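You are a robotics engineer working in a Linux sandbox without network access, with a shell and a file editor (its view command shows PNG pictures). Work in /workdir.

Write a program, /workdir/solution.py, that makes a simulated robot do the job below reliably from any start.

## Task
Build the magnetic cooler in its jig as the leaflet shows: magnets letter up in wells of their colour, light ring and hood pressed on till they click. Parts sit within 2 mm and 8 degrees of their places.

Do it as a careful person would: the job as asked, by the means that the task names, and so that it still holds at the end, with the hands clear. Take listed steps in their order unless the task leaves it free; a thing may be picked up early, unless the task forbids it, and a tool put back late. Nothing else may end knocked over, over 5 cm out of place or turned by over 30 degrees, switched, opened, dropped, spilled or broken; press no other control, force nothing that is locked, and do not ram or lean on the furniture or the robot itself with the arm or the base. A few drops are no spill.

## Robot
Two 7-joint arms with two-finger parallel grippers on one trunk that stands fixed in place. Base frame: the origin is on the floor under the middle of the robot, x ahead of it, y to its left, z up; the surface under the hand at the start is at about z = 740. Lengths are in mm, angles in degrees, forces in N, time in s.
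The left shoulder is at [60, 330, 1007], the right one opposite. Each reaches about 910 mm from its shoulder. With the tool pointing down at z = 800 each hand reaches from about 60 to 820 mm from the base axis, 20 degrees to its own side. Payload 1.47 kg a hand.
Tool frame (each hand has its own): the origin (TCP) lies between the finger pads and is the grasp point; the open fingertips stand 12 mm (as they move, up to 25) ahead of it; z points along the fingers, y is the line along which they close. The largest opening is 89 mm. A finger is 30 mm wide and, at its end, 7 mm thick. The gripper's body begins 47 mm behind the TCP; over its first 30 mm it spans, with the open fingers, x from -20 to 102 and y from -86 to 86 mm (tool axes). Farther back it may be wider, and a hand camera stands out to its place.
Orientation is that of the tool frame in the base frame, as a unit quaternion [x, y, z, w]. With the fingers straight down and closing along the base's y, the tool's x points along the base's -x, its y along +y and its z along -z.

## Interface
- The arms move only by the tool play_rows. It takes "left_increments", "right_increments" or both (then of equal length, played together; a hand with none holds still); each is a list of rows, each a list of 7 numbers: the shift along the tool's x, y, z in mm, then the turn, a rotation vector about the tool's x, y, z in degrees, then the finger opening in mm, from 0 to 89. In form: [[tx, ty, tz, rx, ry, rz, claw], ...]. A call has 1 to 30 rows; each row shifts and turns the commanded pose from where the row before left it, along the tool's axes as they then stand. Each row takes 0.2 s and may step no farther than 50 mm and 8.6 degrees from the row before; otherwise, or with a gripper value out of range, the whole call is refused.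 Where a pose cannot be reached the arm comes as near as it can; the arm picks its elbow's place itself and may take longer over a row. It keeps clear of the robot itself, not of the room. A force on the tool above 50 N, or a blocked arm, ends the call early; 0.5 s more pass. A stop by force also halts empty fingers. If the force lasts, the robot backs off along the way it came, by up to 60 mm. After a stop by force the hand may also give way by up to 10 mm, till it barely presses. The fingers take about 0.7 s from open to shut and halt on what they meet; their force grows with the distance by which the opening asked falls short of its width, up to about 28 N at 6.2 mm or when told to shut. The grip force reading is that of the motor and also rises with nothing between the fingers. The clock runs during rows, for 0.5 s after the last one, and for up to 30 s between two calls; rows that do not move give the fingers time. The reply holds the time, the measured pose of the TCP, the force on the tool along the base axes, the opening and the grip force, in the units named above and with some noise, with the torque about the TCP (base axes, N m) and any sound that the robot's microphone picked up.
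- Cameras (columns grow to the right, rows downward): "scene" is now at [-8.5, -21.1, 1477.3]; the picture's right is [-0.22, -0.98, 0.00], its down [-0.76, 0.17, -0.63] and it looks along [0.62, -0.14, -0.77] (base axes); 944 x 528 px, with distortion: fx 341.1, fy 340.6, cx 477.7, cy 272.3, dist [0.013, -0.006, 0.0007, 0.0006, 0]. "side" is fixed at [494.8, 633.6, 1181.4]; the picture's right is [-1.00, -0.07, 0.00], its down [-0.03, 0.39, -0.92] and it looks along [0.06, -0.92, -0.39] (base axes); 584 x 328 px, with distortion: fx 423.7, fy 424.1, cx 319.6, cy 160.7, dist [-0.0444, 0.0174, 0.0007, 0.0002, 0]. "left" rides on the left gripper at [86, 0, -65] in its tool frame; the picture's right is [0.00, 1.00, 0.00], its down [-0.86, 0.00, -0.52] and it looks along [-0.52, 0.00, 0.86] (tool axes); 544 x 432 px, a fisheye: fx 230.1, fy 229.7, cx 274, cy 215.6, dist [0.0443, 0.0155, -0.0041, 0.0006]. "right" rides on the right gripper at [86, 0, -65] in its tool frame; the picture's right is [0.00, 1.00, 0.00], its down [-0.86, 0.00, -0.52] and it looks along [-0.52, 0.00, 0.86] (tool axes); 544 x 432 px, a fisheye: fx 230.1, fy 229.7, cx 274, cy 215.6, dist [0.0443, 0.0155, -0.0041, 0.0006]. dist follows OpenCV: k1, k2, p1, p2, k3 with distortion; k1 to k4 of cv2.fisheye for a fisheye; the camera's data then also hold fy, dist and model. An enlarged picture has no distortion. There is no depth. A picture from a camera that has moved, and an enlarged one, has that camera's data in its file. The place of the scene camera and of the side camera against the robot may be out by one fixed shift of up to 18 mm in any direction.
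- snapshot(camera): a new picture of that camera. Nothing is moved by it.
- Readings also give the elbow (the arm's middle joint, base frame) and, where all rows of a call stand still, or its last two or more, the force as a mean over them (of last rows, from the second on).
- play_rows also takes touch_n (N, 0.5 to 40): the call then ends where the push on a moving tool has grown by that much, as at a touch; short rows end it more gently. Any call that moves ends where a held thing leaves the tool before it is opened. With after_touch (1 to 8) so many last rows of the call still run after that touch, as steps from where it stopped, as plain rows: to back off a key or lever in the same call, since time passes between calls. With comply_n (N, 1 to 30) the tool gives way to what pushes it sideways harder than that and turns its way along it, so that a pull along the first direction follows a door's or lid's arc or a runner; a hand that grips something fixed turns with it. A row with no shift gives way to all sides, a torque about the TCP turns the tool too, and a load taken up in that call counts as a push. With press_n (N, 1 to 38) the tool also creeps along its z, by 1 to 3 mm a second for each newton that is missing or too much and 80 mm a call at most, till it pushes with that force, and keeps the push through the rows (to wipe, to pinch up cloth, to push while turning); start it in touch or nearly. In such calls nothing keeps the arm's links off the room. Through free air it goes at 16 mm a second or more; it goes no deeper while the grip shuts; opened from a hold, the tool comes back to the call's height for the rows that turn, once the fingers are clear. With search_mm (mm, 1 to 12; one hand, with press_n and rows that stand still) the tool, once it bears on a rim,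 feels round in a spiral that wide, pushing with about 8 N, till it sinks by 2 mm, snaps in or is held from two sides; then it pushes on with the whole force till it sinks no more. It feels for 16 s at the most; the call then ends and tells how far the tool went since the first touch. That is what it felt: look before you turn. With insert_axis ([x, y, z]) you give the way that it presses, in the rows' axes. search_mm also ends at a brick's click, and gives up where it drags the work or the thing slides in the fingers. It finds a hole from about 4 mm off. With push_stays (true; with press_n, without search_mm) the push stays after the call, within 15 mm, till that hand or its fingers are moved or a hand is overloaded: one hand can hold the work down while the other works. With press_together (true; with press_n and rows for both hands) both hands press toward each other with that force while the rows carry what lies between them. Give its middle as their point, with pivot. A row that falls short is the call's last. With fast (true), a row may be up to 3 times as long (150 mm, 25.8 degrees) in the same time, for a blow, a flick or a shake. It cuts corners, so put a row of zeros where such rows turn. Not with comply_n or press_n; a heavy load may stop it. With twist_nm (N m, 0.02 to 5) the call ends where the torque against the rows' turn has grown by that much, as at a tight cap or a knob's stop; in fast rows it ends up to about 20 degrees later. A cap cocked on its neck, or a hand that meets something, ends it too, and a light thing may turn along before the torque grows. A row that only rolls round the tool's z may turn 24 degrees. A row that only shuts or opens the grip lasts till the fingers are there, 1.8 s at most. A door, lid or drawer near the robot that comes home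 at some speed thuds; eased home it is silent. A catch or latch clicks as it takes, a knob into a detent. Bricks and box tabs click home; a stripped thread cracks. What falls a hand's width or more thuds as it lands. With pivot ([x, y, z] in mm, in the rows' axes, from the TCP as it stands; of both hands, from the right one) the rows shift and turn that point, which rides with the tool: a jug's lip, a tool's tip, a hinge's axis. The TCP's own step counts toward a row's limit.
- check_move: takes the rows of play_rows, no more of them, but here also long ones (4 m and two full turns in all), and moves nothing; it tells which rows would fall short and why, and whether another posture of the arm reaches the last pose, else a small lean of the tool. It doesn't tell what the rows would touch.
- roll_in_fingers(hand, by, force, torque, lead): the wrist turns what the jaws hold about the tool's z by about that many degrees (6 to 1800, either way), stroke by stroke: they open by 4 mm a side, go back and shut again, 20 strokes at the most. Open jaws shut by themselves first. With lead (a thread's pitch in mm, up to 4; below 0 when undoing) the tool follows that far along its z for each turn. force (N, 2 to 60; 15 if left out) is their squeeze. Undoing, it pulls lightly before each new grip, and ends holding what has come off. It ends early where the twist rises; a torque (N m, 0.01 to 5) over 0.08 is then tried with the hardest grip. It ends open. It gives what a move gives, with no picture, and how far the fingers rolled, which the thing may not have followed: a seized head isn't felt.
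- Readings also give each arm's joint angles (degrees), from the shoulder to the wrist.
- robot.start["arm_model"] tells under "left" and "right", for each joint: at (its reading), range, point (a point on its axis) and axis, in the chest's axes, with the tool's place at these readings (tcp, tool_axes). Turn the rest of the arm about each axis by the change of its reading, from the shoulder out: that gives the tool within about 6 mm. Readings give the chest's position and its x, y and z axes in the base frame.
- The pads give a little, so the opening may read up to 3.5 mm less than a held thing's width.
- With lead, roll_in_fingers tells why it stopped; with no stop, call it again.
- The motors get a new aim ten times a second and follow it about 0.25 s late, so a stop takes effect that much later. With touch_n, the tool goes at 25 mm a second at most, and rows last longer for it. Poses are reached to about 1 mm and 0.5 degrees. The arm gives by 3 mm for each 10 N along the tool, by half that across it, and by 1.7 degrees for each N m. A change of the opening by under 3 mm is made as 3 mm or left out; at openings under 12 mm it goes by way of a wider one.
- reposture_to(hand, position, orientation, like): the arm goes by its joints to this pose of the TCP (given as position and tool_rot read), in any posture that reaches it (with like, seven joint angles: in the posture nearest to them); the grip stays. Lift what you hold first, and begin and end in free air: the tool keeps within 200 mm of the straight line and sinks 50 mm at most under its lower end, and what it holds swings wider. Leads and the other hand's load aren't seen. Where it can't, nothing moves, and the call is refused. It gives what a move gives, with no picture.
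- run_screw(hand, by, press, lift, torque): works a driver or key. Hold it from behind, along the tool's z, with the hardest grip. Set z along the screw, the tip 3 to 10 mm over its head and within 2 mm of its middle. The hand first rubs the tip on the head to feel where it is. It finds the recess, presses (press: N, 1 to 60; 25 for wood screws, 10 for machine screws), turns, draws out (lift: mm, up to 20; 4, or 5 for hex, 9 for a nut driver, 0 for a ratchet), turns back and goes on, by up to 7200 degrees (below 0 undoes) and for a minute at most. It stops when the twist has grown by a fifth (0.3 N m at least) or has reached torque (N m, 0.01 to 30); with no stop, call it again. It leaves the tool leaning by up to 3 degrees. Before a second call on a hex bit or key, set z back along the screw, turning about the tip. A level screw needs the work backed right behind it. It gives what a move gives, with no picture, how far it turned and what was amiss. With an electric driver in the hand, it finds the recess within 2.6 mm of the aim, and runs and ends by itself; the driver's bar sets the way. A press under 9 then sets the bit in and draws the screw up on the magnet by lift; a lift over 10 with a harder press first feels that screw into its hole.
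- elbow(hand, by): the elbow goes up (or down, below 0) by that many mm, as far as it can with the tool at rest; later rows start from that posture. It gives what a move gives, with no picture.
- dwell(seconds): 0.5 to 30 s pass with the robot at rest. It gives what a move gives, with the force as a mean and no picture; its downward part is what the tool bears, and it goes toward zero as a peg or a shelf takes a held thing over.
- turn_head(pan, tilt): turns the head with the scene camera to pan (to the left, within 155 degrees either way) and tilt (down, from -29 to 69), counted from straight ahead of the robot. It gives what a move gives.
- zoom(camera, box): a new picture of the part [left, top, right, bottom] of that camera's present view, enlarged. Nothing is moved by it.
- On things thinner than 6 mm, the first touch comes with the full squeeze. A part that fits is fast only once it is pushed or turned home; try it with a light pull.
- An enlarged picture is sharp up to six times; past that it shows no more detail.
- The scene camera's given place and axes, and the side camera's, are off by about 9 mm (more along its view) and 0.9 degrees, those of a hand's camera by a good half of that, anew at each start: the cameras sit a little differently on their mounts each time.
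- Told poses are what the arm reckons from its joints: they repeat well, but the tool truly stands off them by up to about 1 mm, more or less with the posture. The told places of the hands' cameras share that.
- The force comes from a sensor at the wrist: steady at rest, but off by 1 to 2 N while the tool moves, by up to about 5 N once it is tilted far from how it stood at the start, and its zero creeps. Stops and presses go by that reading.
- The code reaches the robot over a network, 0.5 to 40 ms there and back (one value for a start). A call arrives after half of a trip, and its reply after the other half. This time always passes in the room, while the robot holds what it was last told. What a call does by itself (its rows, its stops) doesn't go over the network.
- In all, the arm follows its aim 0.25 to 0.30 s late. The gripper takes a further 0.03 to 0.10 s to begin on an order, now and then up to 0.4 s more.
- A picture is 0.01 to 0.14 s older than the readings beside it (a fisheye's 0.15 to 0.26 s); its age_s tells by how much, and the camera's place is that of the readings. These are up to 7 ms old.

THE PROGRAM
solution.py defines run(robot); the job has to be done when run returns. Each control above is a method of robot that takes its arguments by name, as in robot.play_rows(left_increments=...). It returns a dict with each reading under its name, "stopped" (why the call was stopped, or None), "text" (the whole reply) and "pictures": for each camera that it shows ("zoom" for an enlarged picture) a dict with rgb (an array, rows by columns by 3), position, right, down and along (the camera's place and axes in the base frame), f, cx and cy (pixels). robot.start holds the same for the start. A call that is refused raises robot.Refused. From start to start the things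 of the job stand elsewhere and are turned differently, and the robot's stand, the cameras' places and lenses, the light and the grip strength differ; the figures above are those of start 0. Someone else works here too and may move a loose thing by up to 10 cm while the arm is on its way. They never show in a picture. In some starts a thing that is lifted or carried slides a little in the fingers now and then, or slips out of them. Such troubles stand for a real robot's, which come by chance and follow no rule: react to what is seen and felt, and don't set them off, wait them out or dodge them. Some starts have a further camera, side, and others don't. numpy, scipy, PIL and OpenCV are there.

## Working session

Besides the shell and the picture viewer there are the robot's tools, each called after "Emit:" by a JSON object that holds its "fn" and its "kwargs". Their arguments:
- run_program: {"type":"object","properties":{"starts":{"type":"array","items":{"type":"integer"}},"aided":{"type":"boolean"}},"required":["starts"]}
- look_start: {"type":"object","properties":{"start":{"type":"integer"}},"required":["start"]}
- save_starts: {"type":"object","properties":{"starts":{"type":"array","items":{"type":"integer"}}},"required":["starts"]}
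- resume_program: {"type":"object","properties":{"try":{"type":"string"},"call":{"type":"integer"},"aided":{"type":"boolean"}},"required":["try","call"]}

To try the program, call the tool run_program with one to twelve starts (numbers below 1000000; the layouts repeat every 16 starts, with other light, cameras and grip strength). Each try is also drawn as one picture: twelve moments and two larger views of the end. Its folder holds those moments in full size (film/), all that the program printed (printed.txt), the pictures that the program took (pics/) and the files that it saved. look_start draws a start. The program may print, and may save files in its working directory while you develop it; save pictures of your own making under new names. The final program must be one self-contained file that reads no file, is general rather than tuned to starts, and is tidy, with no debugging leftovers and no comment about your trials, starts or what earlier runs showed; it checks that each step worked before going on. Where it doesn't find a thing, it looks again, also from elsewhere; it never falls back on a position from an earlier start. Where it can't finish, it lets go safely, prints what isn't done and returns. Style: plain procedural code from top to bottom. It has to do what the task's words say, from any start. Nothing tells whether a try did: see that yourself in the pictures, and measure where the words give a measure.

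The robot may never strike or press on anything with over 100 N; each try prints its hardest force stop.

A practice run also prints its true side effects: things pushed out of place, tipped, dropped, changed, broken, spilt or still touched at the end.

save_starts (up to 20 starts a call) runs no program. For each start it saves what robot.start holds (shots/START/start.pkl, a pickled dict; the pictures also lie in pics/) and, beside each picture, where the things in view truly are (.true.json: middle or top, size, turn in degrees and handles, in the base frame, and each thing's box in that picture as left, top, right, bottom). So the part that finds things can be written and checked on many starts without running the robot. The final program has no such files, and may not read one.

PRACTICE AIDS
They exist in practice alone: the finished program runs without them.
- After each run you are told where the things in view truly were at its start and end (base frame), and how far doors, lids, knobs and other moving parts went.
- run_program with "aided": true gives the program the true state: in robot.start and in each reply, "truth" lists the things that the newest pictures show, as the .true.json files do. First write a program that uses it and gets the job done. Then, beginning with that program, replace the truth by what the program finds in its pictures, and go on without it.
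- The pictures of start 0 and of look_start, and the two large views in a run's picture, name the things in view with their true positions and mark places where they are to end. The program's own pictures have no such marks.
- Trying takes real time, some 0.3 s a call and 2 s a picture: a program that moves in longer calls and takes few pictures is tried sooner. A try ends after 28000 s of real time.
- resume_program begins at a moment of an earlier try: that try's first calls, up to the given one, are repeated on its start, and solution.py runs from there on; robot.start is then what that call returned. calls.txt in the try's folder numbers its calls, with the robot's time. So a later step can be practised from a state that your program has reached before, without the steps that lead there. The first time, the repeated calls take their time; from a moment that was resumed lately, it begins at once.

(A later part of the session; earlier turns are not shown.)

```bash
cd /workdir && ls && wc -l src/* && cat dev/final.sh dev/b.sh && cat src/c_robot.py src/e_moving.py
```

```text
dev
log.txt
pics
runs
shots
solution.py
src
start0
  217 src/a_geometry.py
   86 src/b_parts.py
  212 src/c_robot.py
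  196 src/d_pictures.py
  111 src/e_moving.py
  170 src/f_finding.py
  222 src/g_inspect.py
  303 src/h_handling.py
  159 src/i_run.py
 1676 total
cd /workdir; cat src/*.py | grep -v '#dev$' > solution.py; python3 - <<'F'
import solution,builtins,dis,types,ast,re
def names(c):
    for i in dis.get_instructions(c):
        if i.opname=='LOAD_GLOBAL': yield i.argval
    for k in c.co_consts:
        if isinstance(k,types.CodeType): yield from names(k)
src=open('solution.py').read()
N=set(names(compile(src,'s','exec')))
print('undefined',[n for n in N if not hasattr(solution,n) and not hasattr(builtins,n)])
print('unused globals',[n for n in vars(solution) if not n.startswith('__') and len(re.findall(r'\b'+n+r'\b',src))<2])
for f in ast.walk(ast.parse(src)):
    if isinstance(f,ast.FunctionDef):
        ns=[n for n in ast.walk(f) if isinstance(n,ast.Name)]
        st={n.id for n in ns if isinstance(n.ctx,ast.Store)}|{a.arg for a in f.args.args}
        u=st-{n.id for n in ns if isinstance(n.ctx,ast.Load)}-{'_'}
        if u: print('unused',f.name,u)
L=src.split('\n');print(len(L),'lines; long:',sum(len(l)>120 for l in L))
F
cd /workdir; cat src/*.py dev/aids.py > solution.py; python3 - <<'F'
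import solution,builtins,dis,types
def names(c):
    for i in dis.get_instructions(c):
        if i.opname=='LOAD_GLOBAL': yield i.argval
    for k in c.co_consts:
        if isinstance(k,types.CodeType): yield from names(k)
N=set(names(compile(open('solution.py').read(),'s','exec')))
print('undefined',[n for n in N if not hasattr(solution,n) and not hasattr(builtins,n)])
F

# ---------------------------------------------------------------- the hands

HANDS = ("left", "right")
DOWN = turn(180 * Y)
WIDE = 88
SQUEEZE = 7
GIVE = 0.3  # mm by which the arm gives way for each newton along the tool
cell = {}  # what is known of the robot and its work place; see wake_up()


class Trouble(Exception):
    """A step that didn't work."""


def other(hand):
    return HANDS[hand == "left"]


def tip_reach(opening):
    """How far the fingertips stand ahead of the TCP; the fingers swing on links of 55 mm."""
    return np.sqrt(55 ** 2 - (opening / 2 - 9) ** 2) - 29.9


def finger_solids(opening):
    tip, inner = tip_reach(opening), opening / 2
    return [box(xs, (inner + ys[0], inner + ys[1]), (tip - zs[1], tip - zs[0]), yaw)
            for yaw in (0, 180)
            for xs, ys, zs in (((-15, 15), (0, 7), (0, 43)), ((-8, 8), (7, 13), (8, 43)),
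                               ((-15, 15), (3, 22), (43, 75)), ((-8, 8), (22, 42), (52, 75)))]


@functools.cache
def hand_points(opening, margin=0.0):
    """Points all over the fingers, with a margin at their sides, and round the gripper's body, camera and wrist."""
    def grid(xs, ys, zs):
        return np.array(list(itertools.product(xs, ys, zs)), float)

    tip, inner = tip_reach(opening), opening / 2
    side, back = 15 + margin, inner + 7 + margin
    finger = np.concatenate([
        grid(np.linspace(-side, side, 11), np.linspace(inner, back, 3), tip - np.array([0, 3, 6, 10])),
        grid(np.linspace(-side, side, 5), (inner, back), tip - np.arange(14, 44, 4)),
        grid((-8, 0, 8), [back + 6], tip - np.arange(8, 44, 5)),
        grid((-15, 0, 15), (inner + 3, inner + 22), (tip - 43, tip - 55)),
        grid((-8, 8), [inner + 40], [tip - 54])])
    bulk = np.concatenate([
        grid((-20, 0, 20), np.linspace(-1, 1, 7) * max(inner + 44, 62), (-42, -75)),
        grid((-39, 0, 39), (-52, 0, 52), (-75, -100, -130)),
        grid((50, 78, 104), (-18, 18), (-55, -80, -105)),
        grid((-50, 0, 50), (-50, 0, 50), (-160, -200, -250, -300))])
    return np.concatenate([finger, finger * [1, -1, 1], bulk])


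def measured(hand):
    pose = shift(*cell["reply"][hand + "_position"] + cell["bias"][hand])
    pose[:3, :3] = Rotation.from_quat(cell["reply"][hand + "_tool_rot"]).as_matrix()
    return pose


def opening_of(hand):
    return cell["reply"][hand + "_opening"]


def is_holding(hand):
    return opening_of(hand) > cell["claw"][hand] + 2.2


def force_on(hand):
    return np.array(cell["reply"][hand + "_force"])


def attitude(hand, pose):
    """The tool's spin and lean. At a spin of 0 or 360 its camera faces the shoulder and the wrist is at its end."""
    lean = swing(-Z, pose[:3, 2])
    yaw = bearing(-(turn(-lean) @ pose)[:3, 0])
    return (yaw - bearing(pose[:3, 3] - cell["shoulder"][hand])) % 360, lean


def tool_pose(hand, point, spin, lean=(0, 0, 0)):
    yaw = spin + bearing(point - cell["shoulder"][hand])
    return put_at(turn(lean) @ turn(yaw * Z) @ DOWN, point)


def spare_reach(hand, pose):
    """How much farther the arm could stretch at this pose."""
    wrist = to_local(pose, cell["shoulder"][hand]) + 247 * Z
    return 648 - np.hypot(length(wrist[:2]) - 76, wrist[2])


def between(hand, start, goal, step, turn_step):
    """Poses on the straight way to the goal; the spin goes the way round that the wrist allows."""
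    (spin, lean), (last_spin, last_lean) = attitude(hand, start), attitude(hand, goal)
    change = difference(goal, start)
    sweep = last_spin - spin if length(change[3:]) > 5 or length(change[:3]) > 60 else wrapped(last_spin - spin)
    round_shoulder = bearing(goal[:3, 3] - cell["shoulder"][hand]) - bearing(start[:3, 3] - cell["shoulder"][hand])
    turning = 1.15 * abs(sweep + round_shoulder) + 0.5 * abs(round_shoulder) + length(last_lean - lean)
    count = int(max(length(change[:3]) / step, turning / turn_step)) + 1
    return [tool_pose(hand, start[:3, 3] + share * change[:3], spin + share * sweep, lean + share * (last_lean - lean))
            for share in np.arange(1, count + 1) / count]


def way_through(hand, start, goals, step, turn_step):
    poses = [start]
    for goal in goals:
        poses += between(hand, poses[-1], goal, step, turn_step)
    return poses


def rows_through(hand, goals, step, turn_step):
    poses = way_through(hand, cell["aim"][hand], goals, step, turn_step)
    rows = [[*difference(inverse(a) @ b, np.eye(4)).tolist(), float(cell["claw"][hand])]
            for a, b in zip(poses, poses[1:])]
    return rows, poses


def can_follow(hand, goals):
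    rows, _ = rows_through(hand, goals, 200, 45)
    try:
        return "would fall short" not in cell["robot"].check_move(**{hand + "_increments": rows})["text"]
    except cell["robot"].Refused:
        return False


def play(hand, rows, **options):
    cell["reply"] = cell["robot"].play_rows(**{hand + "_increments": rows}, **options)
    cell["clicks"] += any(sound in cell["reply"]["text"].partition("heard")[2] for sound in ("snap", "click"))
    heard(options)  #dev
    return cell["reply"]["stopped"]


def still_rows(hand, count):
    return [[0, 0, 0, 0, 0, 0, float(cell["claw"][hand])]] * count


def go(hand, *goals, step=45.0, claw=None, touch=None):
    """Moves through the goals. With a touch force it tells whether it met something on its way."""
    if claw is not None:
        cell["claw"][hand] = claw
    rows, poses = rows_through(hand, goals, step, 8.3)
    rows, poses = rows + still_rows(hand, 1), poses + poses[-1:]
    for first in range(0, len(rows), 30):
        stopped = play(hand, rows[first:first + 30], **(dict(touch_n=touch) if touch else {}))
        aim, here = poses[min(first + 30, len(rows))], measured(hand)
        if touch and stopped and "as much as was asked" in stopped:
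            way = unit(aim[:3, 3] - poses[first][:3, 3])
            nearest = min(poses, key=lambda pose: length(difference(here, pose)))
            cell["aim"][hand] = shift(*way * (way @ difference(here, nearest)[:3])) @ nearest
            return True
        error = difference(here, aim)
        if stopped or length(error[:3]) > 6 or length(error[3:]) > 3:
            cell["aim"][hand] = here
            raise Trouble(f"the {hand} arm didn't get to its goal ({stopped or 'it fell short'})")
        # The aim is never told, so in free air it is kept in step with what the arm reports.
        cell["aim"][hand] = nudged(aim, (0 if touch else 0.15 if length(error[:3]) < 1.5 else 0.8) * error)
    return False


def steady(hand, goal):
    """Works off the arm's small errors at a goal, by its readings."""
    for tolerance in (0.3, 0.4, 0.45, 0.5, 0.6, 0.6):
        error, push = difference(goal, measured(hand))[:3], force_on(hand)
        if length(error * [1, 1, 0.5]) < tolerance or go(hand, shift(*0.7 * error) @ cell["aim"][hand], touch=3):
            break
        note('   steady', error, force_on(hand))  #dev
        if length(force_on(hand) - push) > 1.5:
            break


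def creep(hand, change):
    """A small, slow move in touch with something; the arm's springiness takes up what can't give way."""
    goal = nudged(cell["aim"][hand], np.r_[change, 0, 0, 0])
    rows, poses = rows_through(hand, [goal], max(0.7, length(change) / 15), 1.5)
    stopped = play(hand, rows + still_rows(hand, 1))
    cell["aim"][hand] = measured(hand) if stopped else poses[-1]
    if stopped and (cell["held"] or "left the tool" not in stopped):
        raise Trouble(f"the {hand} arm was stopped ({stopped})")


def bear_down(hand, force, level, unloaded):
    """Pushes down in steps, giving way sideways, to the force or the level, or till a click or a lost hold."""
    start, clicks, held = measured(hand), cell["clicks"], is_holding(hand)
    for _ in range(30):
        push = force_on(hand) - unloaded
        down = min((force - push[2]) * GIVE, measured(hand)[2, 3] - level, 2)
        settled = abs(down) < 0.4 and length(push[:2]) < 2 + force / 5
        if settled or cell["clicks"] > clicks or (held and not is_holding(hand)):
            break
        # Under a hard push the arm bends sideways, and would skid off.
        aside = push[:2] * GIVE / 2 + 0.8 * (force > 10) * difference(start, measured(hand))[:2]
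        creep(hand, [*aside, -down])
        note('   bear', measured(hand)[:3, 3], force_on(hand) - unloaded, opening_of(hand))  #dev


def set_fingers(hand, claw):
    cell["claw"][hand] = claw
    play(hand, still_rows(hand, 2))


def reposture(hand, pose):
    """Takes the empty hand to a pose high in the air, with the elbow up."""
    side = 1 if hand == "left" else -1
    like = [-side * bearing(pose[:3, 3] - cell["shoulder"][hand]), 0, 0, 115, 0, 70,
            side * (attitude(hand, pose)[0] - 180)]
    cell["reply"] = cell["robot"].reposture_to(hand=hand, position=pose[:3, 3].tolist(), like=[float(a) for a in like],
                                               orientation=Rotation.from_matrix(pose[:3, :3]).as_quat().tolist())
    cell["aim"][hand] = measured(hand)


def rest_pose(hand):
    side = 1 if hand == "left" else -1
    return tool_pose(hand, cell["shoulder"][hand] + [400, side * 130, 10], 180 - side * 90)


# ---------------------------------------------------------------- moving about

def parts_named(name):
    return [part for part in cell["parts"] if part["name"] == name]


def middle_of_jig():
    return (cell["pallet"] @ SHELL_PLACE)[:3, 3]


def off_centre(points):
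    """How far points lie from the axis of the assembly."""
    return length((points - cell["shell"][:3, 3])[..., :2])


def assembly():
    return [dict(model=SHELL, pose=cell["shell"])] + [part for part in cell["parts"] if part["fitted"]]


def surroundings(but=None):
    solids = moved(BENCH, cell["pallet"]) + moved(SHELL["solids"], cell["shell"])
    for part in cell["parts"]:
        if part is not but:
            solids += moved(part["model"]["solids"], part["pose"])
    return solids


def obstacles(hand, but=None):
    resting_hand = moved([tube(0, 120, -30, 400)], shift(*rest_pose(other(hand))[:3, 3]))
    return surroundings(but) + moved([NEXT_WORK_PLACE, cell["leaflet"]], cell["pallet"]) + resting_hand


def room(pose, points, solids):
    """The least gap between the posed points and the solids; more than 10 mm is not told apart."""
    points = to_world(pose, points)
    middles = np.array([solid["pose"][:3, 3] for solid in solids])
    sizes = length(np.array([solid["half"] for solid in solids]))
    near = cdist(middles, points).min(1) < sizes + 10
    return gap(list(itertools.compress(solids, near)), points).min()


def lowest(pose, points):
    return to_world(pose, points)[:, 2].min()


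def highest(part):
    return to_world(part["pose"], part["model"]["points"])[:, 2].max()


def top_of_assembly():
    return max(highest(piece) for piece in assembly())


def within_reach(hand, pose, spare=10):
    return 20 < attitude(hand, pose)[0] < 340 and spare_reach(hand, pose) > spare


def bring_out(hand):
    """One hand works at a time, while the other one rests. With no hand named, both rest."""
    last = cell["working"]
    if last and last != hand:
        travel(last, rest_pose(last))
    cell["working"] = hand


def travel(hand, goal, claw=None):
    """Goes to a pose in the air: straight if that is clear, or else up, across and down, as low as may be."""
    bring_out(hand)
    claw = cell["claw"][hand] if claw is None else claw
    start, load = cell["aim"][hand], cell["held"]
    points = hand_points(round(max(claw, opening_of(hand))))
    if load:
        points = np.concatenate([points, to_world(load["grip"], load["model"]["points"])])
    else:
        points = np.concatenate([points, hand_points(round(min(claw, opening_of(hand))))])
    solids = obstacles(hand, load)
    middle = to_world(cell["pallet"], -60 * X)
    for inward, height in itertools.product((0, 70, 150), (-99, 36, 50, 65, 150)):
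        ends = [shift(z=max(middle[2] + height - lowest(pose, points), 0)) @ pose for pose in (start, goal)]
        across = [shift(*inward * heading(bearing(middle - pose[:3, 3]))) @ pose for pose in ends if inward] + ends[1:]
        poses = way_through(hand, ends[0], across, 12, 12)
        low = length(difference(goal, start)[:2]) > 20 and min(lowest(pose, points) for pose in poses) < middle[2] + 30
        if not low and all(spare_reach(hand, pose) > 0 and room(pose, points, solids) > 3 for pose in poses):
            break
    else:
        raise Trouble(f"the {hand} hand has no clear way")
    if ends[0][2, 3] > start[2, 3] + 1:
        go(hand, ends[0], step=15)
    go(hand, *across, step=30 if load else 45, claw=claw)
    if ends[1][2, 3] > goal[2, 3] + 0.1 and go(hand, goal, step=5, touch=6):
        raise Trouble(f"the {hand} hand met something on its way down")


def view_pose(hand, point, spin, back, height):
    """A clear pose, with about that spin, that has the point so far toward the camera and so far ahead of the TCP."""
    solids = obstacles(hand)
    sideways = heading(bearing(point - cell["shoulder"][hand]) - 90)
    options = sorted(itertools.product(range(-300, 301, 20), (0, 10, 20, 30), (0, 20, 40)),
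                     key=lambda option: abs(option[0]) + 3 * option[1] + 2 * option[2])
    for more_spin, lean, more_height in options:
        pose = tool_pose(hand, point, spin + more_spin, lean * sideways) @ shift(-back, 0, -height - more_height)
        if 0 < spin + more_spin < 360 and within_reach(hand, pose) and room(pose, hand_points(WIDE), solids) > 9:
            return pose
    raise Trouble(f"the {hand} hand has no room to look")


def look_at(hand, point, radius, spin, back, height):
    travel(hand, view_pose(hand, point, spin, back, height), WIDE)
    return photograph(hand, point, radius)
```

```bash
cd /workdir && cat src/h_handling.py
```

```text
# ---------------------------------------------------------------- choosing a grasp

def grasps(part, holds, pitches, anyhow=False):
    """Ways to hold a part: the part's pose in the tool frame, and its width between the fingers."""
    model, pose = part["model"], part["pose"]
    if model["looks"] == 90:
        yaws = np.arange(0, 360, 90)
    else:
        level_line = np.cross(Z, pose[:3, 2]) if tilt_of(pose) % 180 > 8 else cell["pallet"][:3, 0]
        yaws = bearing(level_line @ pose[:3, :3]) + np.arange(0, 360, 15)
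    sides = [(turn(yaw * Z), model["width"]) for yaw in yaws]
    if anyhow:  # also by its top and foot, or by two corners
        sides += [(turn(yaws[0] * Z) @ turn(way * X), model["height"]) for way in (-90, 90)]
        sides += [(turn((yaw + 45) * Z), round(1.4 * model["width"])) for yaw in yaws if model["looks"] == 90]
    for (side, width), pitch in itertools.product(sides, pitches):
        centred = shift(z=model["band"] - model["height"] / 2) @ side @ DOWN @ turn(pitch * Y)
        axes = (pose @ centred)[2]
        if axes[2] < -0.72 and abs(axes[1]) < 0.6:
            for offset, level in holds:
                yield inverse(centred @ shift(-offset, 0, model["band"] - level - tip_reach(width))), width


def grasp_is_clear(hand, part, grip, width, slack, solids):
    tool = part["pose"] @ inverse(grip)
    shut, wide = hand_points(width, slack - 1), hand_points(width + 2 * slack, slack - 1)
    return (within_reach(hand, tool, 14) and room(tool, shut, solids) > 0.2
            and all(room(tool @ shift(z=-back), wide, solids) > 0.2 for back in (0, 8, 20)))


def obstacles_round(hand, part):
    """The obstacles, set level with what the part rests on, since the arm's told level wanders a little."""
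    foot = lowest(part["pose"], part["model"]["points"]) - cell["pallet"][2, 3]
    error = wrapped(foot, PALLET_THICKNESS)
    return moved(obstacles(hand, part), shift(z=error if abs(error) < 2.5 and foot < 15 else 0))


def free_seats(part):
    """The poses in which a part may end."""
    model, shell = part["model"], cell["shell"]
    wells = WELLS[cell["redness"].argsort()]
    places = {"red magnet": wells[3:], "blue magnet": wells[:3]}.get(part["name"], [np.zeros(3)])
    seats = [shell @ shift(*place + (model["seat"] + model["height"] / 2) * Z) for place in places]
    taken = [each["pose"][:3, 3] for each in cell["parts"] if each["fitted"] and each["name"] == part["name"]]
    return [seat @ turn(yaw * Z) for seat in seats if all(length(seat[:3, 3] - point) > 5 for point in taken)
            for yaw in range(0, 360, model["looks"] or 15)]


def best_seat(hand, part, grip, solids):
    """The seat that suits this grip best, if the fingers have room at any."""
    model, options = part["model"], []
    spin = attitude(hand, part["pose"] @ inverse(grip))[0]
    for seat in free_seats(part):
        tool = shift(z=model.get("drops", -0.7) + 0.7) @ seat @ inverse(grip)
        if within_reach(hand, tool, 8):
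            last_spin = attitude(hand, tool)[0]
            options.append((abs(last_spin - spin) + 3 * max(abs(last_spin - 180) - 100, 0), seat, tool))
    for _, seat, tool in sorted(options, key=lambda option: option[0]):
        if all(room(tool, hand_points(model["width"] + slack), solids) > 0.3 for slack in (3, -2)):
            return seat
    return None


def plan_fitting(hand, part, luck):
    """A grasp with which this hand can take the part straight to its seat."""
    model, solids, built = part["model"], obstacles_round(hand, part), obstacles(hand, part)
    spin = attitude(hand, cell["aim"][hand])[0]

    def cost(grasp):
        tool = part["pose"] @ inverse(grasp[0])
        return abs(attitude(hand, tool)[0] - spin) + 300 * abs(tool[2, 1]) + 100 * luck * cell["dice"].random()

    for pitch, slack, hold in itertools.product((0, -7, 7), (4, 2), model["holds"]):
        for grip, width in sorted(grasps(part, [hold], [pitch]), key=cost):
            if grasp_is_clear(hand, part, grip, width, slack, solids):
                if not model["looks"]:
                    squared = turn(-bearing(grip[1]) * Z + 90 * Z)
                    part["pose"], grip = part["pose"] @ inverse(squared), grip @ inverse(squared)
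                seat = best_seat(hand, part, grip, built)
                if seat is not None:
                    return dict(grip=grip, width=width, slack=slack, seat=seat)
                break
    return None


def free_spots(hand, part):
    """Places on the pallet with room to put a part down, the handiest first."""
    spots = to_world(cell["pallet"], np.array(list(itertools.product(range(-90, 61, 15), range(-225, 226, 15), [2.0]))))
    solids = surroundings(part)[len(BENCH):] + moved(MAGNET_SEATS, cell["pallet"])
    space = gap(solids, spots) - part["model"]["width"] / 2
    distances = [length(spots[:, :2] - cell["shoulder"][each][:2]) for each in (hand, other(hand))]
    cost = (length(spots - cell["shell"][:3, 3]) / 10 + length(spots - part["pose"][:3, 3]) / 20 - np.minimum(space, 50)
            + np.maximum(distances[0] - 660, 0) + np.maximum(distances[1] - 660, 0) / 3)
    return [spots[index] - 2 * Z for index in np.argsort(cost) if space[index] > 12]


def place_to_put_down(hand, part, tool, grip, width, pitch):
    """The tool's pose as it sets the part on a free spot, with that pitch."""
    points = np.concatenate([to_world(grip, part["model"]["points"]), hand_points(width)])
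    solids, side = obstacles(hand, part), 1 if hand == "right" else -1
    for spot, spin in itertools.product(free_spots(hand, part)[:32:4], (45, 0, -45, 90, -90)):
        last = tool_pose(hand, spot, 180 + side * spin) @ turn(pitch * Y)
        last = shift(*(spot - (last @ grip)[:3, 3])[:2], spot[2] - lowest(last, points)) @ last
        if (within_reach(hand, last) and room(shift(z=4) @ last, hand_points(width + 10, 5), solids) > 1
                and can_follow(hand, [tool, last])):
            return last
    return None


def plan_moving(hand, part, luck):
    """A grasp and a place to put the part down, as near to upright as one move can get it."""
    model, solids = part["model"], obstacles_round(hand, part)
    levels = [level for level in model["band"] + np.arange(-5.4, 3) if level < model["height"] - 3.2]
    pitches = np.arange(-30, 66, 5)
    attitudes = np.array([DOWN @ turn(pitch * Y) for pitch in pitches])
    options = []
    for grip, width in grasps(part, list(itertools.product((0, -9, 9, -12, 12), levels)), range(0, 360, 10), True):
        tool = part["pose"] @ inverse(grip)
        tilts = np.degrees(np.arccos(np.clip(attitudes[:, 2, :3] @ grip[:3, 2], -1, 1)))
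        feet, tips = ((attitudes[:, 2, :3] @ points.T).min(1)
                      for points in (to_world(grip, model["points"]), hand_points(width)))
        falls = np.maximum(feet - tips + 0.7, 0)
        # Let go with a small tilt, a part rights itself; with a large one it ends on its side or on its head.
        costs = np.where(tilts < 36, tilts, np.where(tilts < 122, 150 + abs(tilts - 90), 500 - tilts))
        costs += 12 * falls + abs(pitches) / 4
        bite = tip_reach(width) - to_world(grip, (model["band"] - model["height"] / 2) * Z)[2]
        cost = (costs.min() + angle_between(tool[:3, 2], -Z) / 3 + 80 * abs(tool[2, 1]) + abs(grip[0, 3]) / 2
                + 1.3 * (5.4 - bite) ** 2 + 30 * (width > model["width"]) + 20 * luck * cell["dice"].random())
        options += [(cost + 25 * (slack < 4), grip, width, slack, pitches[costs.argmin()]) for slack in (4, 2)]
    options.sort(key=lambda option: option[0])
    clear = (option for option in options if grasp_is_clear(hand, part, *option[1:4], solids))
    for _, grip, width, slack, pitch in itertools.islice(clear, 40):
        tool = part["pose"] @ inverse(grip)
        last = place_to_put_down(hand, part, tool, grip, width, pitch) if can_follow(hand, [tool]) else None
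        if last is not None:
            note('plan_moving', _, grip[:3, 3], width, slack, pitch, attitude(hand, tool), tilt_of(last @ grip))  #dev
            return dict(grip=grip, width=width, slack=slack, last=last)
    return None


# ---------------------------------------------------------------- handling

def pick(hand, part, plan):
    model, grip, width = part["model"], plan["grip"], plan["width"]
    back = tip_reach(width) - to_world(grip, model["points"])[:, 2].min() + 7
    travel(hand, part["pose"] @ inverse(grip) @ shift(z=-back), width + 2 * plan["slack"])
    picture = photograph(hand, part["pose"][:3, 3], model["width"] / 2 + 8)
    pose, seen = refine(model, [picture], part["pose"], (1, 1, 0.05, 0.1, 0.1, 0.3), surroundings(part))
    note('pick', hand, part['name'], seen, difference(pose, part['pose']), grip[:3, 3], attitude(hand, cell['aim'][hand]))  #dev
    peek([picture], model, pose, surroundings(part), 'pick')  #dev
    if seen < 0.3:
        raise Trouble(f"the {part['name']} is no longer there")
    tool = pose @ inverse(grip)
    if not go(hand, tool @ shift(z=-5), tool, step=2.5, touch=3):
        steady(hand, tool)
    if length(difference(tool, measured(hand))[:3]) > 1.5:
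        raise Trouble(f"the fingers didn't get round the {part['name']}")
    part["grip"] = inverse(measured(hand)) @ pose
    part["grip"][1, 3] = grip[1, 3]
    part["presses"] = 0
    cell.update(held=part, clicks=0, full_presses=0)
    set_fingers(hand, width - SQUEEZE)
    note('  closed', opening_of(hand), cell['reply'][hand + '_grip_force'], force_on(hand))  #dev
    check_hold(hand)


def check_hold(hand):
    if not is_holding(hand):
        raise Trouble(f"the {cell['held']['name']} isn't in the fingers")


def let_go(hand, slack):
    part, cell["held"] = cell["held"], None
    part["pose"] = measured(hand) @ part["grip"]
    set_fingers(hand, min(round(opening_of(hand) + 2 * slack), WIDE))
    go(hand, shift(z=part["model"]["height"] + 4) @ cell["aim"][hand], step=6)


def put_down(hand, last):
    travel(hand, shift(z=14) @ last)
    check_hold(hand)
    go(hand, shift(z=-2) @ last, step=1.2, touch=3)
    let_go(hand, 5)


def take_aim(hand, part, seat, hover):
    """The tool's pose with the part in its seat, from a picture of the assembly and one of the held part over it."""
    model, middle = part["model"], cell["shell"][:3, 3]
    above = shift(z=hover) @ seat @ inverse(part["grip"])
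    seat = inverse(cell["shell"]) @ seat
    behind = (shift(*6 * Z - back * heading(bearing(above[:3, 0]))) @ above for back in (70, 55, 40, 25, -40))
    travel(hand, next((pose for pose in behind if within_reach(hand, pose, 2)), above))
    check_hold(hand)
    pictures = [photograph(hand, np.r_[middle[:2], top_of_assembly() - 5], 36)]
    travel(hand, shift(z=4) @ above)
    go(hand, above, step=3, touch=4)
    check_hold(hand)
    rise = (measured(hand) @ part["grip"])[2, 3] - middle[2]
    pictures.append(photograph(hand, middle + rise / 2 * Z, 33 + rise / 3))
    tool = pictures[1]["tool"]
    pose, seen = refine(model, pictures[1:], tool @ part["grip"], (1, 0.5, 0.15, 0.3, 3, 1), axes=tool[:3, :3])
    slide = difference(inverse(tool) @ pose, part["grip"])
    note('  held', seen, slide, opening_of(hand))  #dev
    peek(pictures[1:], model, pose, (), 'held')  #dev
    if seen < 0.3 * model["shows"] or length(slide[:3]) > 2.2 or length(slide[3:5]) > 7:
        raise Trouble(f"the {part['name']} has slid in the fingers")
    part.update(pose=pose, grip=inverse(tool) @ pose)
    for picture in pictures:
        picture["fingers"] += moved(model["solids"], picture["tool"] @ part["grip"])
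    too_high = sight_assembly(pictures)
    return shift(z=too_high) @ cell["shell"] @ seat @ inverse(part["grip"])


def feel_in(hand, level, caught, reaches, force, way=0.0):
    """Lowers the hand to about that level. On a rim it feels round, first that way. Tells whether it sank in."""
    unloaded, last = force_on(hand), np.zeros(3)
    bear_down(hand, 4, level - 1.5, unloaded)
    low = max(level + caught, measured(hand)[2, 3] - 0.8)
    o = [measured(hand)[2, 3] - level]  #dev
    corners = [reach * corner for reach in reaches for corner in (X, X + Y, Y - X, -X - Y, X - Y, X)]
    for corner in corners + [last] * bool(reaches):
        if measured(hand)[2, 3] > low:
            creep(hand, to_world(turn(way * Z), corner - last))
            last = corner
            o += [measured(hand)[2, 3] - level]  #dev
    bear_down(hand, 5, level - 1.5, unloaded)
    sunk = measured(hand)[2, 3] < low
    o += [measured(hand)[2, 3] - level]  #dev
    if sunk:
        bear_down(hand, force, level - 1 - force / 12, unloaded)
    note('  feel_in', np.array(o), sunk, measured(hand)[2, 3] - level, force_on(hand) - unloaded, opening_of(hand))  #dev
    return sunk


def insert(hand, part, seat):
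    model = part["model"]
    hover = top_of_assembly() + 5 - lowest(seat, model["points"])
    checkpoint('insert ' + part['name'], seat=seat)  #dev
    way = 1 if attitude(hand, seat @ inverse(part["grip"]))[0] < 180 else -1
    seat = inverse(cell["shell"]) @ seat
    # The heat sink's square socket is hidden under it, so each turn that looks the same is tried.
    attempts = [(0, model["feels"])] * 2
    if "keyed" in model:
        yaws = range(0, model["keyed"], model["looks"])
        attempts = [(yaw, []) for yaw in yaws] + [(yaw, model["feels"]) for yaw in yaws[::-1]]
    while attempts:
        yaw, reaches = attempts.pop(0)
        goal = take_aim(hand, part, cell["shell"] @ seat @ turn(way * yaw * Z), hover)
        low = model["rim"] + 2.5
        for height in (hover - 2, low) if hover > low + 4.5 else (low,):
            go(hand, shift(z=height) @ goal, step=1.5, touch=4)
            steady(hand, shift(z=height) @ goal)
        sunk = feel_in(hand, goal[2, 3], model["caught"], reaches, 5)
        note('  insert', part['name'], yaw, difference(measured(hand), goal), truth(goal @ part['grip'], hand))  #dev
        if sunk and "pressed" in model:
            creep(hand, 0.7 * (middle_of_jig() - cell["shell"][:3, 3]))
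        if sunk or not (attempts or "keyed" in model):
            let_go(hand, 1.5)
            return
        creep(hand, 4 * Z)
        go(hand, shift(z=hover + 6) @ goal, step=5)
    parts_named("cooling tile")[0]["fitted"] = False
    raise Trouble(f"the {part['name']} doesn't go onto the tile")


def press(hand, part, seat):
    """Pushes on a part that is nearly in its seat: on its top, or on its shoulder with the fingers round its lip."""
    model, solids = part["model"], obstacles(hand, part)
    opening, level = model.get("pressed", (6, model["height"]))
    slack = 7 * (level < model["height"])
    if "pressed" in model:
        seat = put_at(seat, [*part["pose"][:2, 3], seat[2, 3]])
    middle = to_world(seat, (level - model["height"] / 2 + tip_reach(opening)) * Z)
    spin = attitude(hand, cell["aim"][hand])[0] + 60 * part["presses"]
    part["presses"] += 1
    options = sorted(itertools.product(lattice(0 if slack else 4, 2), range(25, 340, 5)),
                     key=lambda option: 50 * length(option[0]) + abs(wrapped(option[1] - spin)))
    tools = (tool_pose(hand, middle + offset, each) for offset, each in options)
    tool = next((tool for tool in tools
                 if within_reach(hand, tool, 8) and room(shift(z=1) @ tool, hand_points(opening), solids) > 0.9), None)
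    if tool is None:
        raise Trouble(f"the fingers have no room over the {part['name']}")
    above = shift(z=highest(part) - highest(dict(part, pose=seat)) + (0.8 if slack else 4)) @ tool
    travel(hand, shift(z=9) @ above, opening + slack)
    go(hand, above, step=1.5, touch=4)
    steady(hand, above)
    if slack:
        set_fingers(hand, opening - SQUEEZE)
        if not is_holding(hand):
            raise Trouble(f"the fingers slid off the {part['name']}")
    if "pressed" in model:
        unloaded = force_on(hand)
        bear_down(hand, 43, tool[2, 3] - 4, unloaded)
        cell["full_presses"] += force_on(hand)[2] - unloaded[2] > 38
    else:
        feel_in(hand, tool[2, 3], 0.6, [1.6], 9, bearing(part["pose"][:3, 2]))
    creep(hand, difference(measured(hand), cell["aim"][hand])[:3])
    note('  pressed', difference(measured(hand), tool)[:3], force_on(hand))  #dev
    if slack:
        set_fingers(hand, opening + slack)
    creep(hand, 4 * Z)
    go(hand, shift(z=12) @ cell["aim"][hand], step=6)
```

```bash
cd /workdir && cat src/i_run.py
```

```text
# ---------------------------------------------------------------- the job

def choose_hand(part, setbacks):
    """The hand that reaches both the part and the jig best. After a setback the other one has a go."""
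    def distance(hand, pose):
        return length(pose[:2, 3] - cell["shoulder"][hand][:2])

    def cost(hand):
        farthest = max(distance(hand, part["pose"]), distance(hand, cell["shell"]))
        return farthest - 60 * (hand == cell["working"]) if farthest < 700 else 1000 + distance(hand, part["pose"])

    best = min(HANDS, key=cost)
    return other(best) if setbacks % 3 == 2 and distance(other(best), part["pose"]) < 760 else best


def finish_in_seat(hand, part, pictures, luck):
    """Ticks off a part that sits right, and presses on one that nearly does. Tells whether it did either."""
    model, too_high = part["model"], sight_assembly(pictures)
    seat = min(free_seats(part), key=lambda seat: length(difference(part["pose"], seat) * [9, 9, 9, 1, 1, 1]))
    error = difference(part["pose"], shift(z=too_high) @ seat)
    aside, high, tilt = length(error[:2]), error[2], tilt_of(part["pose"])
    note('AT SEAT', part['name'], error, cell['clicks'])  #dev
    if "pressed" in model:
        near = aside < 4 and high < model["caught"] + 0.3 and tilt < 3.5 and part["presses"] < 6
        if cell["clicks"]:
            home = near and high < 0.6 + 0.4 * part["presses"]
        else:
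            home = near and high < 0.5 and cell["full_presses"] > 2
    else:
        twist = abs(error[5]) * (model["looks"] == 90)
        near = aside < 3.5 and tilt < 36 and twist < 6 and part["presses"] < 3
        home = (aside < 1.8 + 0.2 * luck and high < min(model["rim"] / 2, 1.3) + 0.2 * luck
                and tilt < 3 + luck and twist < 5)
    if home:
        if not parts_named("light ring")[0]["fitted"] and model["width"] < 20:
            check_fitted(pictures)
        play_in_seat = np.clip(error[:2], -1.2, 1.2) * (model["seat"] >= 10)
        part.update(fitted=True, pose=shift(*play_in_seat) @ seat @ turn(error[5] * Z))
    elif near:
        press(hand, part, shift(z=too_high) @ seat)
    return home or near


def advance(name, setbacks):
    """Looks closely at a loose part of that name, and does the next thing that it needs."""
    loose = [part for part in parts_named(name) if not part["fitted"]]
    part = min(loose, key=lambda part: off_centre(part["pose"][:3, 3]))
    hand, luck = choose_hand(part, setbacks), min(setbacks, 2)
    pictures = inspect(hand, part, luck)
    if not pictures:
        cell["misses"][name].append(part["pose"][:3, 3])
        survey(overview(35 * luck))
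        raise Trouble(f"the {name} wasn't where it was last seen")
    if off_centre(part["pose"][:3, 3]) < 27 and finish_in_seat(hand, part, pictures[:2], luck):
        return
    plan = plan_fitting(hand, part, luck) or plan_moving(hand, part, luck)
    if not plan:
        raise Trouble(f"the {hand} hand can't get at the {name}")
    pick(hand, part, plan)
    if "seat" in plan:
        insert(hand, part, plan["seat"])
    else:
        put_down(hand, plan["last"])


def get_clear():
    """After a step that went wrong: sets down what is still held, and lifts the hand."""
    hand, part = cell["working"], cell["held"]
    if not hand:
        return
    play(hand, still_rows(hand, 2))
    cell["aim"][hand] = measured(hand)
    if part and is_holding(hand):
        with contextlib.suppress(Trouble):
            last = place_to_put_down(hand, part, measured(hand), part["grip"], round(opening_of(hand)), 0)
            if last is not None:
                put_down(hand, last)
    if cell["held"] and is_holding(hand):
        with contextlib.suppress(Trouble):
            go(hand, put_at(cell["aim"][hand], [*measured(hand)[:2, 3], TABLE_LEVEL]), step=2, touch=3)
        let_go(hand, 2)
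    elif cell["held"]:
        point = (measured(hand) @ part["grip"])[:3, 3]
        level = cell["pallet"][2, 3] + JIG_HEIGHT * (off_centre(point) < 50) + part["model"]["height"] / 2
        cell["held"], part["pose"] = None, put_at(part["pose"], [*point[:2], min(point[2], level)])
    elif is_holding(hand):
        set_fingers(hand, min(round(opening_of(hand) + 6), WIDE))
    go(hand, shift(z=20) @ cell["aim"][hand], step=6)


def wake_up(robot):
    start = robot.start
    cell.clear()
    cell.update(
        robot=robot, reply=start, lens=start["pictures"], dice=np.random.default_rng(0),
        working=None,  # the hand that is out over the pallet
        held=None,  # the part in its fingers
        clicks=0, full_presses=0,  # since the last part was picked up
        parts=[],
        misses={name: [] for name in PARTS},  # where a part was looked for in vain
        redness=np.zeros(len(WELLS)),
        mount=dict.fromkeys(HANDS, NOMINAL_MOUNT),  # each camera's pose on its tool
        bias=dict.fromkeys(HANDS, np.zeros(3)),  # added to each arm's told position
        claw=dict.fromkeys(HANDS, WIDE))  # the opening last asked for
    cell["aim"] = {hand: measured(hand) for hand in HANDS}
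    cell["shoulder"] = {hand: start["chest position"] + np.dot(arm["point"][0], start["chest axes"])
                        for hand, arm in start["arm_model"].items() if hand in HANDS}


def look_round(setbacks):
    """Finds the work place, sets up the cameras and finds the parts."""
    bring_out(None)
    for hand in HANDS:
        reposture(hand, rest_pose(hand))
    cell["leaflet"] = find_leaflet(find_pallet())
    cell["shell"] = cell["pallet"] @ SHELL_PLACE
    views = overview(20 * min(setbacks, 2))
    cell["pallet"], _ = refine(PALLET, views["left"] + views["right"], cell["pallet"], LEVEL, blur=14)
    note('pallet', _, cell['pallet'][:3, 3], bearing(cell['pallet'][:3, 0]))  #dev
    cell["shell"] = cell["pallet"] @ SHELL_PLACE
    first, second = calibrate("right"), calibrate("left")
    # The arms' told poses differ a little; the right one's are shifted so that both find the shell in one place.
    cell["bias"]["right"] = cell["bias"]["right"] + second - first
    cell["aim"]["right"] = measured("right")
    note('bias', second - first, 'wells', cell['redness'])  #dev
    survey(views)


def still_to_do():
    """The steps that are left, in the leaflet's order."""
    fitted = [part["name"] for part in cell["parts"] if part["fitted"]]
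    return [name for name, model in PARTS.items() for _ in range(model.get("count", 1) - fitted.count(name))]


def run(robot):
    wake_up(robot)
    troubles = (Trouble, robot.Refused, ValueError, cv2.error)  # the last two: a picture with nothing to fit to
    fewest, tries, setbacks = len(still_to_do()), 0, 0
    while still_to_do() and tries < 20:
        try:
            if cell["parts"]:
                checkpoint(still_to_do()[0])  #dev
                advance(still_to_do()[0], setbacks + tries // 5)
            else:
                look_round(setbacks)
        except troubles as trouble:
            print(f"Setback: {trouble}.")
            note('TROUBLE', trouble)  #dev
            setbacks += 1
            with contextlib.suppress(*troubles):
                get_clear()
        tries += 1
        if len(still_to_do()) < fewest:
            fewest, tries, setbacks = len(still_to_do()), 0, 0
    with contextlib.suppress(*troubles):
        bring_out(None)
    print("Not done: " + ", ".join(still_to_do()) + "." if still_to_do() else "The cooler is built.")
```

```bash
cd /workdir && ls runs | tail -5; ls runs/036* | head -30; cat dev/lg.sh dev/sm.sh; cat dev/aids.py
```

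```text
036_start90
036_start91
036_start92
036_start93
036_start95
runs/036_start146:
c0096_red_magnet.pkl
c0114_insert_red_magnet.pkl
c0139_red_magnet.pkl
c0154_red_magnet.pkl
c0164_insert_red_magnet.pkl
c0188_red_magnet.pkl
c0227_red_magnet.pkl
c0244_red_magnet.pkl
c0255_insert_red_magnet.pkl
c0285_red_magnet.pkl
c0305_blue_magnet.pkl
c0316_insert_blue_magnet.pkl
c0346_blue_magnet.pkl
c0364_blue_magnet.pkl
c0375_insert_blue_magnet.pkl
c0410_blue_magnet.pkl
c0430_blue_magnet.pkl
c0450_blue_magnet.pkl
c0495_blue_magnet.pkl
c0509_insert_blue_magnet.pkl
c0537_blue_magnet.pkl
c0563_copper_block.pkl
c0576_insert_copper_block.pkl
c0602_copper_block.pkl
c0609_cooling_tile.pkl
c0621_insert_cooling_tile.pkl
c0646_cooling_tile.pkl
c0654_light_ring.pkl
c0668_insert_light_ring.pkl
#!/bin/bash
# lg.sh run start from to [exclude]
sed -E "s/(left|right) joints allow[^|]*//; s/\{[^}]*\}//; s/np.float64\(([0-9]*)[0-9.]*\)/\1/; s/array//" /workdir/runs/$(printf %03d $1)_start$2/log.txt | grep -v "TEXT *$" | awk -v a=$3 -v b=$4 '$1>=a&&$1<=b' | grep -v "${5:-steady\|bear \|free \|mount \| cal }" | sed 's/  */ /g; s/TRUE [a-z ]*/T/; s/\[ /[/g' | cut -c1-190
#!/bin/bash
# sm.sh RUN: troubles per start
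for d in /workdir/runs/$(printf %03d $1)_start*; do echo "== ${d##*start}: seats $(grep -c 'AT SEAT' $d/log.txt) moves $(grep -c plan_moving $d/log.txt) snaps $(grep -c 'heard.*snap' $d/log.txt) $(grep -o 'heard: [a-z ,]*' $d/log.txt | grep -v snap | sort | uniq -c | tr '\n' ' ')"
grep TROUBLE $d/log.txt | sed -E "s/TROUBLE the //; s/\(stopped in row [0-9]+ \([a-z ]*\): /(/; s/; the commanded.*//" | awk '{k=$0; sub(/^ *[0-9.]+ (left|right)?/,"",k); if(k==l){n++}else{if(n)print "   (+" n ")"; n=0; print substr($0,1,130)}; l=k} END{if(n)print "   (+" n ")"}' | head -${2:-12}; done


np.set_printoptions(precision=2,suppress=True,linewidth=250)
_log=open('log.txt','w',buffering=1);_n=[0];_truth={}
def note(*a):
    print(f"{cell['reply'].get('time',0):6.1f}",*[round(float(x),2) if isinstance(x,(float,np.floating)) else x for x in a],file=_log)
def truth(pose,hand=None):
    if 'truth' not in cell['robot'].start: return ''
    T=[t for t in cell['robot'].snapshot(camera=hand or cell['working'])['truth'] if 'centre' in t and t['name'] not in('cooler shell','cooler pallet')]
    if not T: return 'no truth'
    t=min(T,key=lambda t:length(t['centre']-pose[:3,3]))
    return f"TRUE {t['name']} {t['centre']} T{t['tilt']} Y{t['yaw']} {t['foot_top_z']}"
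def peek(pictures,model,pose,others,tag,size=360):
    for pic in pictures:
        P,n=traced(pic,model,pose,others)
        im=(255*(pic['rgb']/255)**.7).astype(np.uint8)
        if len(P)>2:
            uv=project(pic,to_world(pose,P))
            s=size/(np.ptp(uv,axis=0).max()*1.1+40);lo=(uv.min(0)+uv.max(0))/2-size/s/2
            im=cv2.warpAffine(im,np.array([[s,0,-lo[0]*s],[0,s,-lo[1]*s]]),(size,size),flags=cv2.INTER_CUBIC)
            for u in (uv-lo)*s: cv2.circle(im,tuple(np.round(u*8).astype(int)),7,(255,0,255),-1,cv2.LINE_AA,3)
        else: im=cv2.resize(im,(size,size))
        cv2.putText(im,f"{cell['reply']['time']:.0f} {tag}",(3,14),0,.5,(255,255,0),1,cv2.LINE_AA)
        _n[0]+=1;cv2.imwrite(f"k{int(cell['reply']['time']):04d}_{_n[0]:03d}_{tag.split()[-1]}.jpg",im[:,:,::-1])
def heard(options):
    r=cell['reply'];x=[l for l in r['text'].split('\n') if not l.startswith(('time','left_','right_','chest','head','truth')) and l.strip()]
    x=[l for l in x if not any(k in l for k in('as much as was asked','joints allow','stops so far'))];options={k:v for k,v in options.items() if k!='insert_axis'}
    if x: note('   TEXT',options,' | '.join(x)[:400])
def checkpoint(tag,**more):
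    import pickle,resource
    m=resource.getrusage(resource.RUSAGE_SELF).ru_maxrss//1024
    if m>_truth.get('m',0)+20: note('RSS',m);_truth['m']=m
    c={k:v for k,v in cell.items() if k not in('robot','reply','lens')}
    c['lens']={h:dict(l,rgb=np.zeros(np.shape(l['rgb'])[:2]+(0,))) for h,l in cell['lens'].items()}
    cell['reply']=cell['robot'].dwell(seconds=.5)
    pickle.dump((c,more,cell['reply']['time']),open(f"c{int(cell['reply']['time']):04d}_{tag.replace(' ','_')}.pkl",'wb'))
def found(n,s,p,halves,taken):
    o=''
    if len(parts_named(n))==PARTS[n].get('count',1):
        o='/%.2f'%max((sc[n]*w*(off_centre(pl)>45+PARTS[n]['width']/2)*np.all([length((pl-q)[...,:2])>(wd+PARTS[n]['width'])/2 for q,wd in taken],0)).max() for sc,w,pl,_ in halves)
    note('found',n,f'{s:.2f}{o}',p.round())
_print=print
def print(*a,**k):
    if k or not str(a[0]).startswith('Setback'): _print(*a,**k)
```

```bash
cd /workdir && grep -n TROUBLE runs/036_start64/log.txt | cut -c1-160; grep -n TROUBLE runs/036_start158/log.txt | cut -c1-160; head -5 runs/036_start64/calls.txt | cut -c1-300
```

```text
224: 505.0 TROUBLE the fingers didn't get round the blue magnet
237: 550.9 TROUBLE the blue magnet isn't in the fingers
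254: 623.8 TROUBLE the fingers didn't get round the blue magnet
260: 643.1 TROUBLE the fingers didn't get round the blue magnet
266: 668.9 TROUBLE the fingers didn't get round the blue magnet
272: 688.4 TROUBLE the fingers didn't get round the blue magnet
430:1040.9 TROUBLE the light ring wasn't where it was last seen
470:1126.8 TROUBLE the right arm was stopped (stopped in row 4 (right hand): the force on the tool passed its limit at 50 N (the readings are from after the sto
55: 121.6 TROUBLE the right hand met something on its way down
1 2.1 s reposture_to
2 4.7 s reposture_to
3 5.9 s turn_head
4 6.1 s zoom
5 7.8 s turn_head
```

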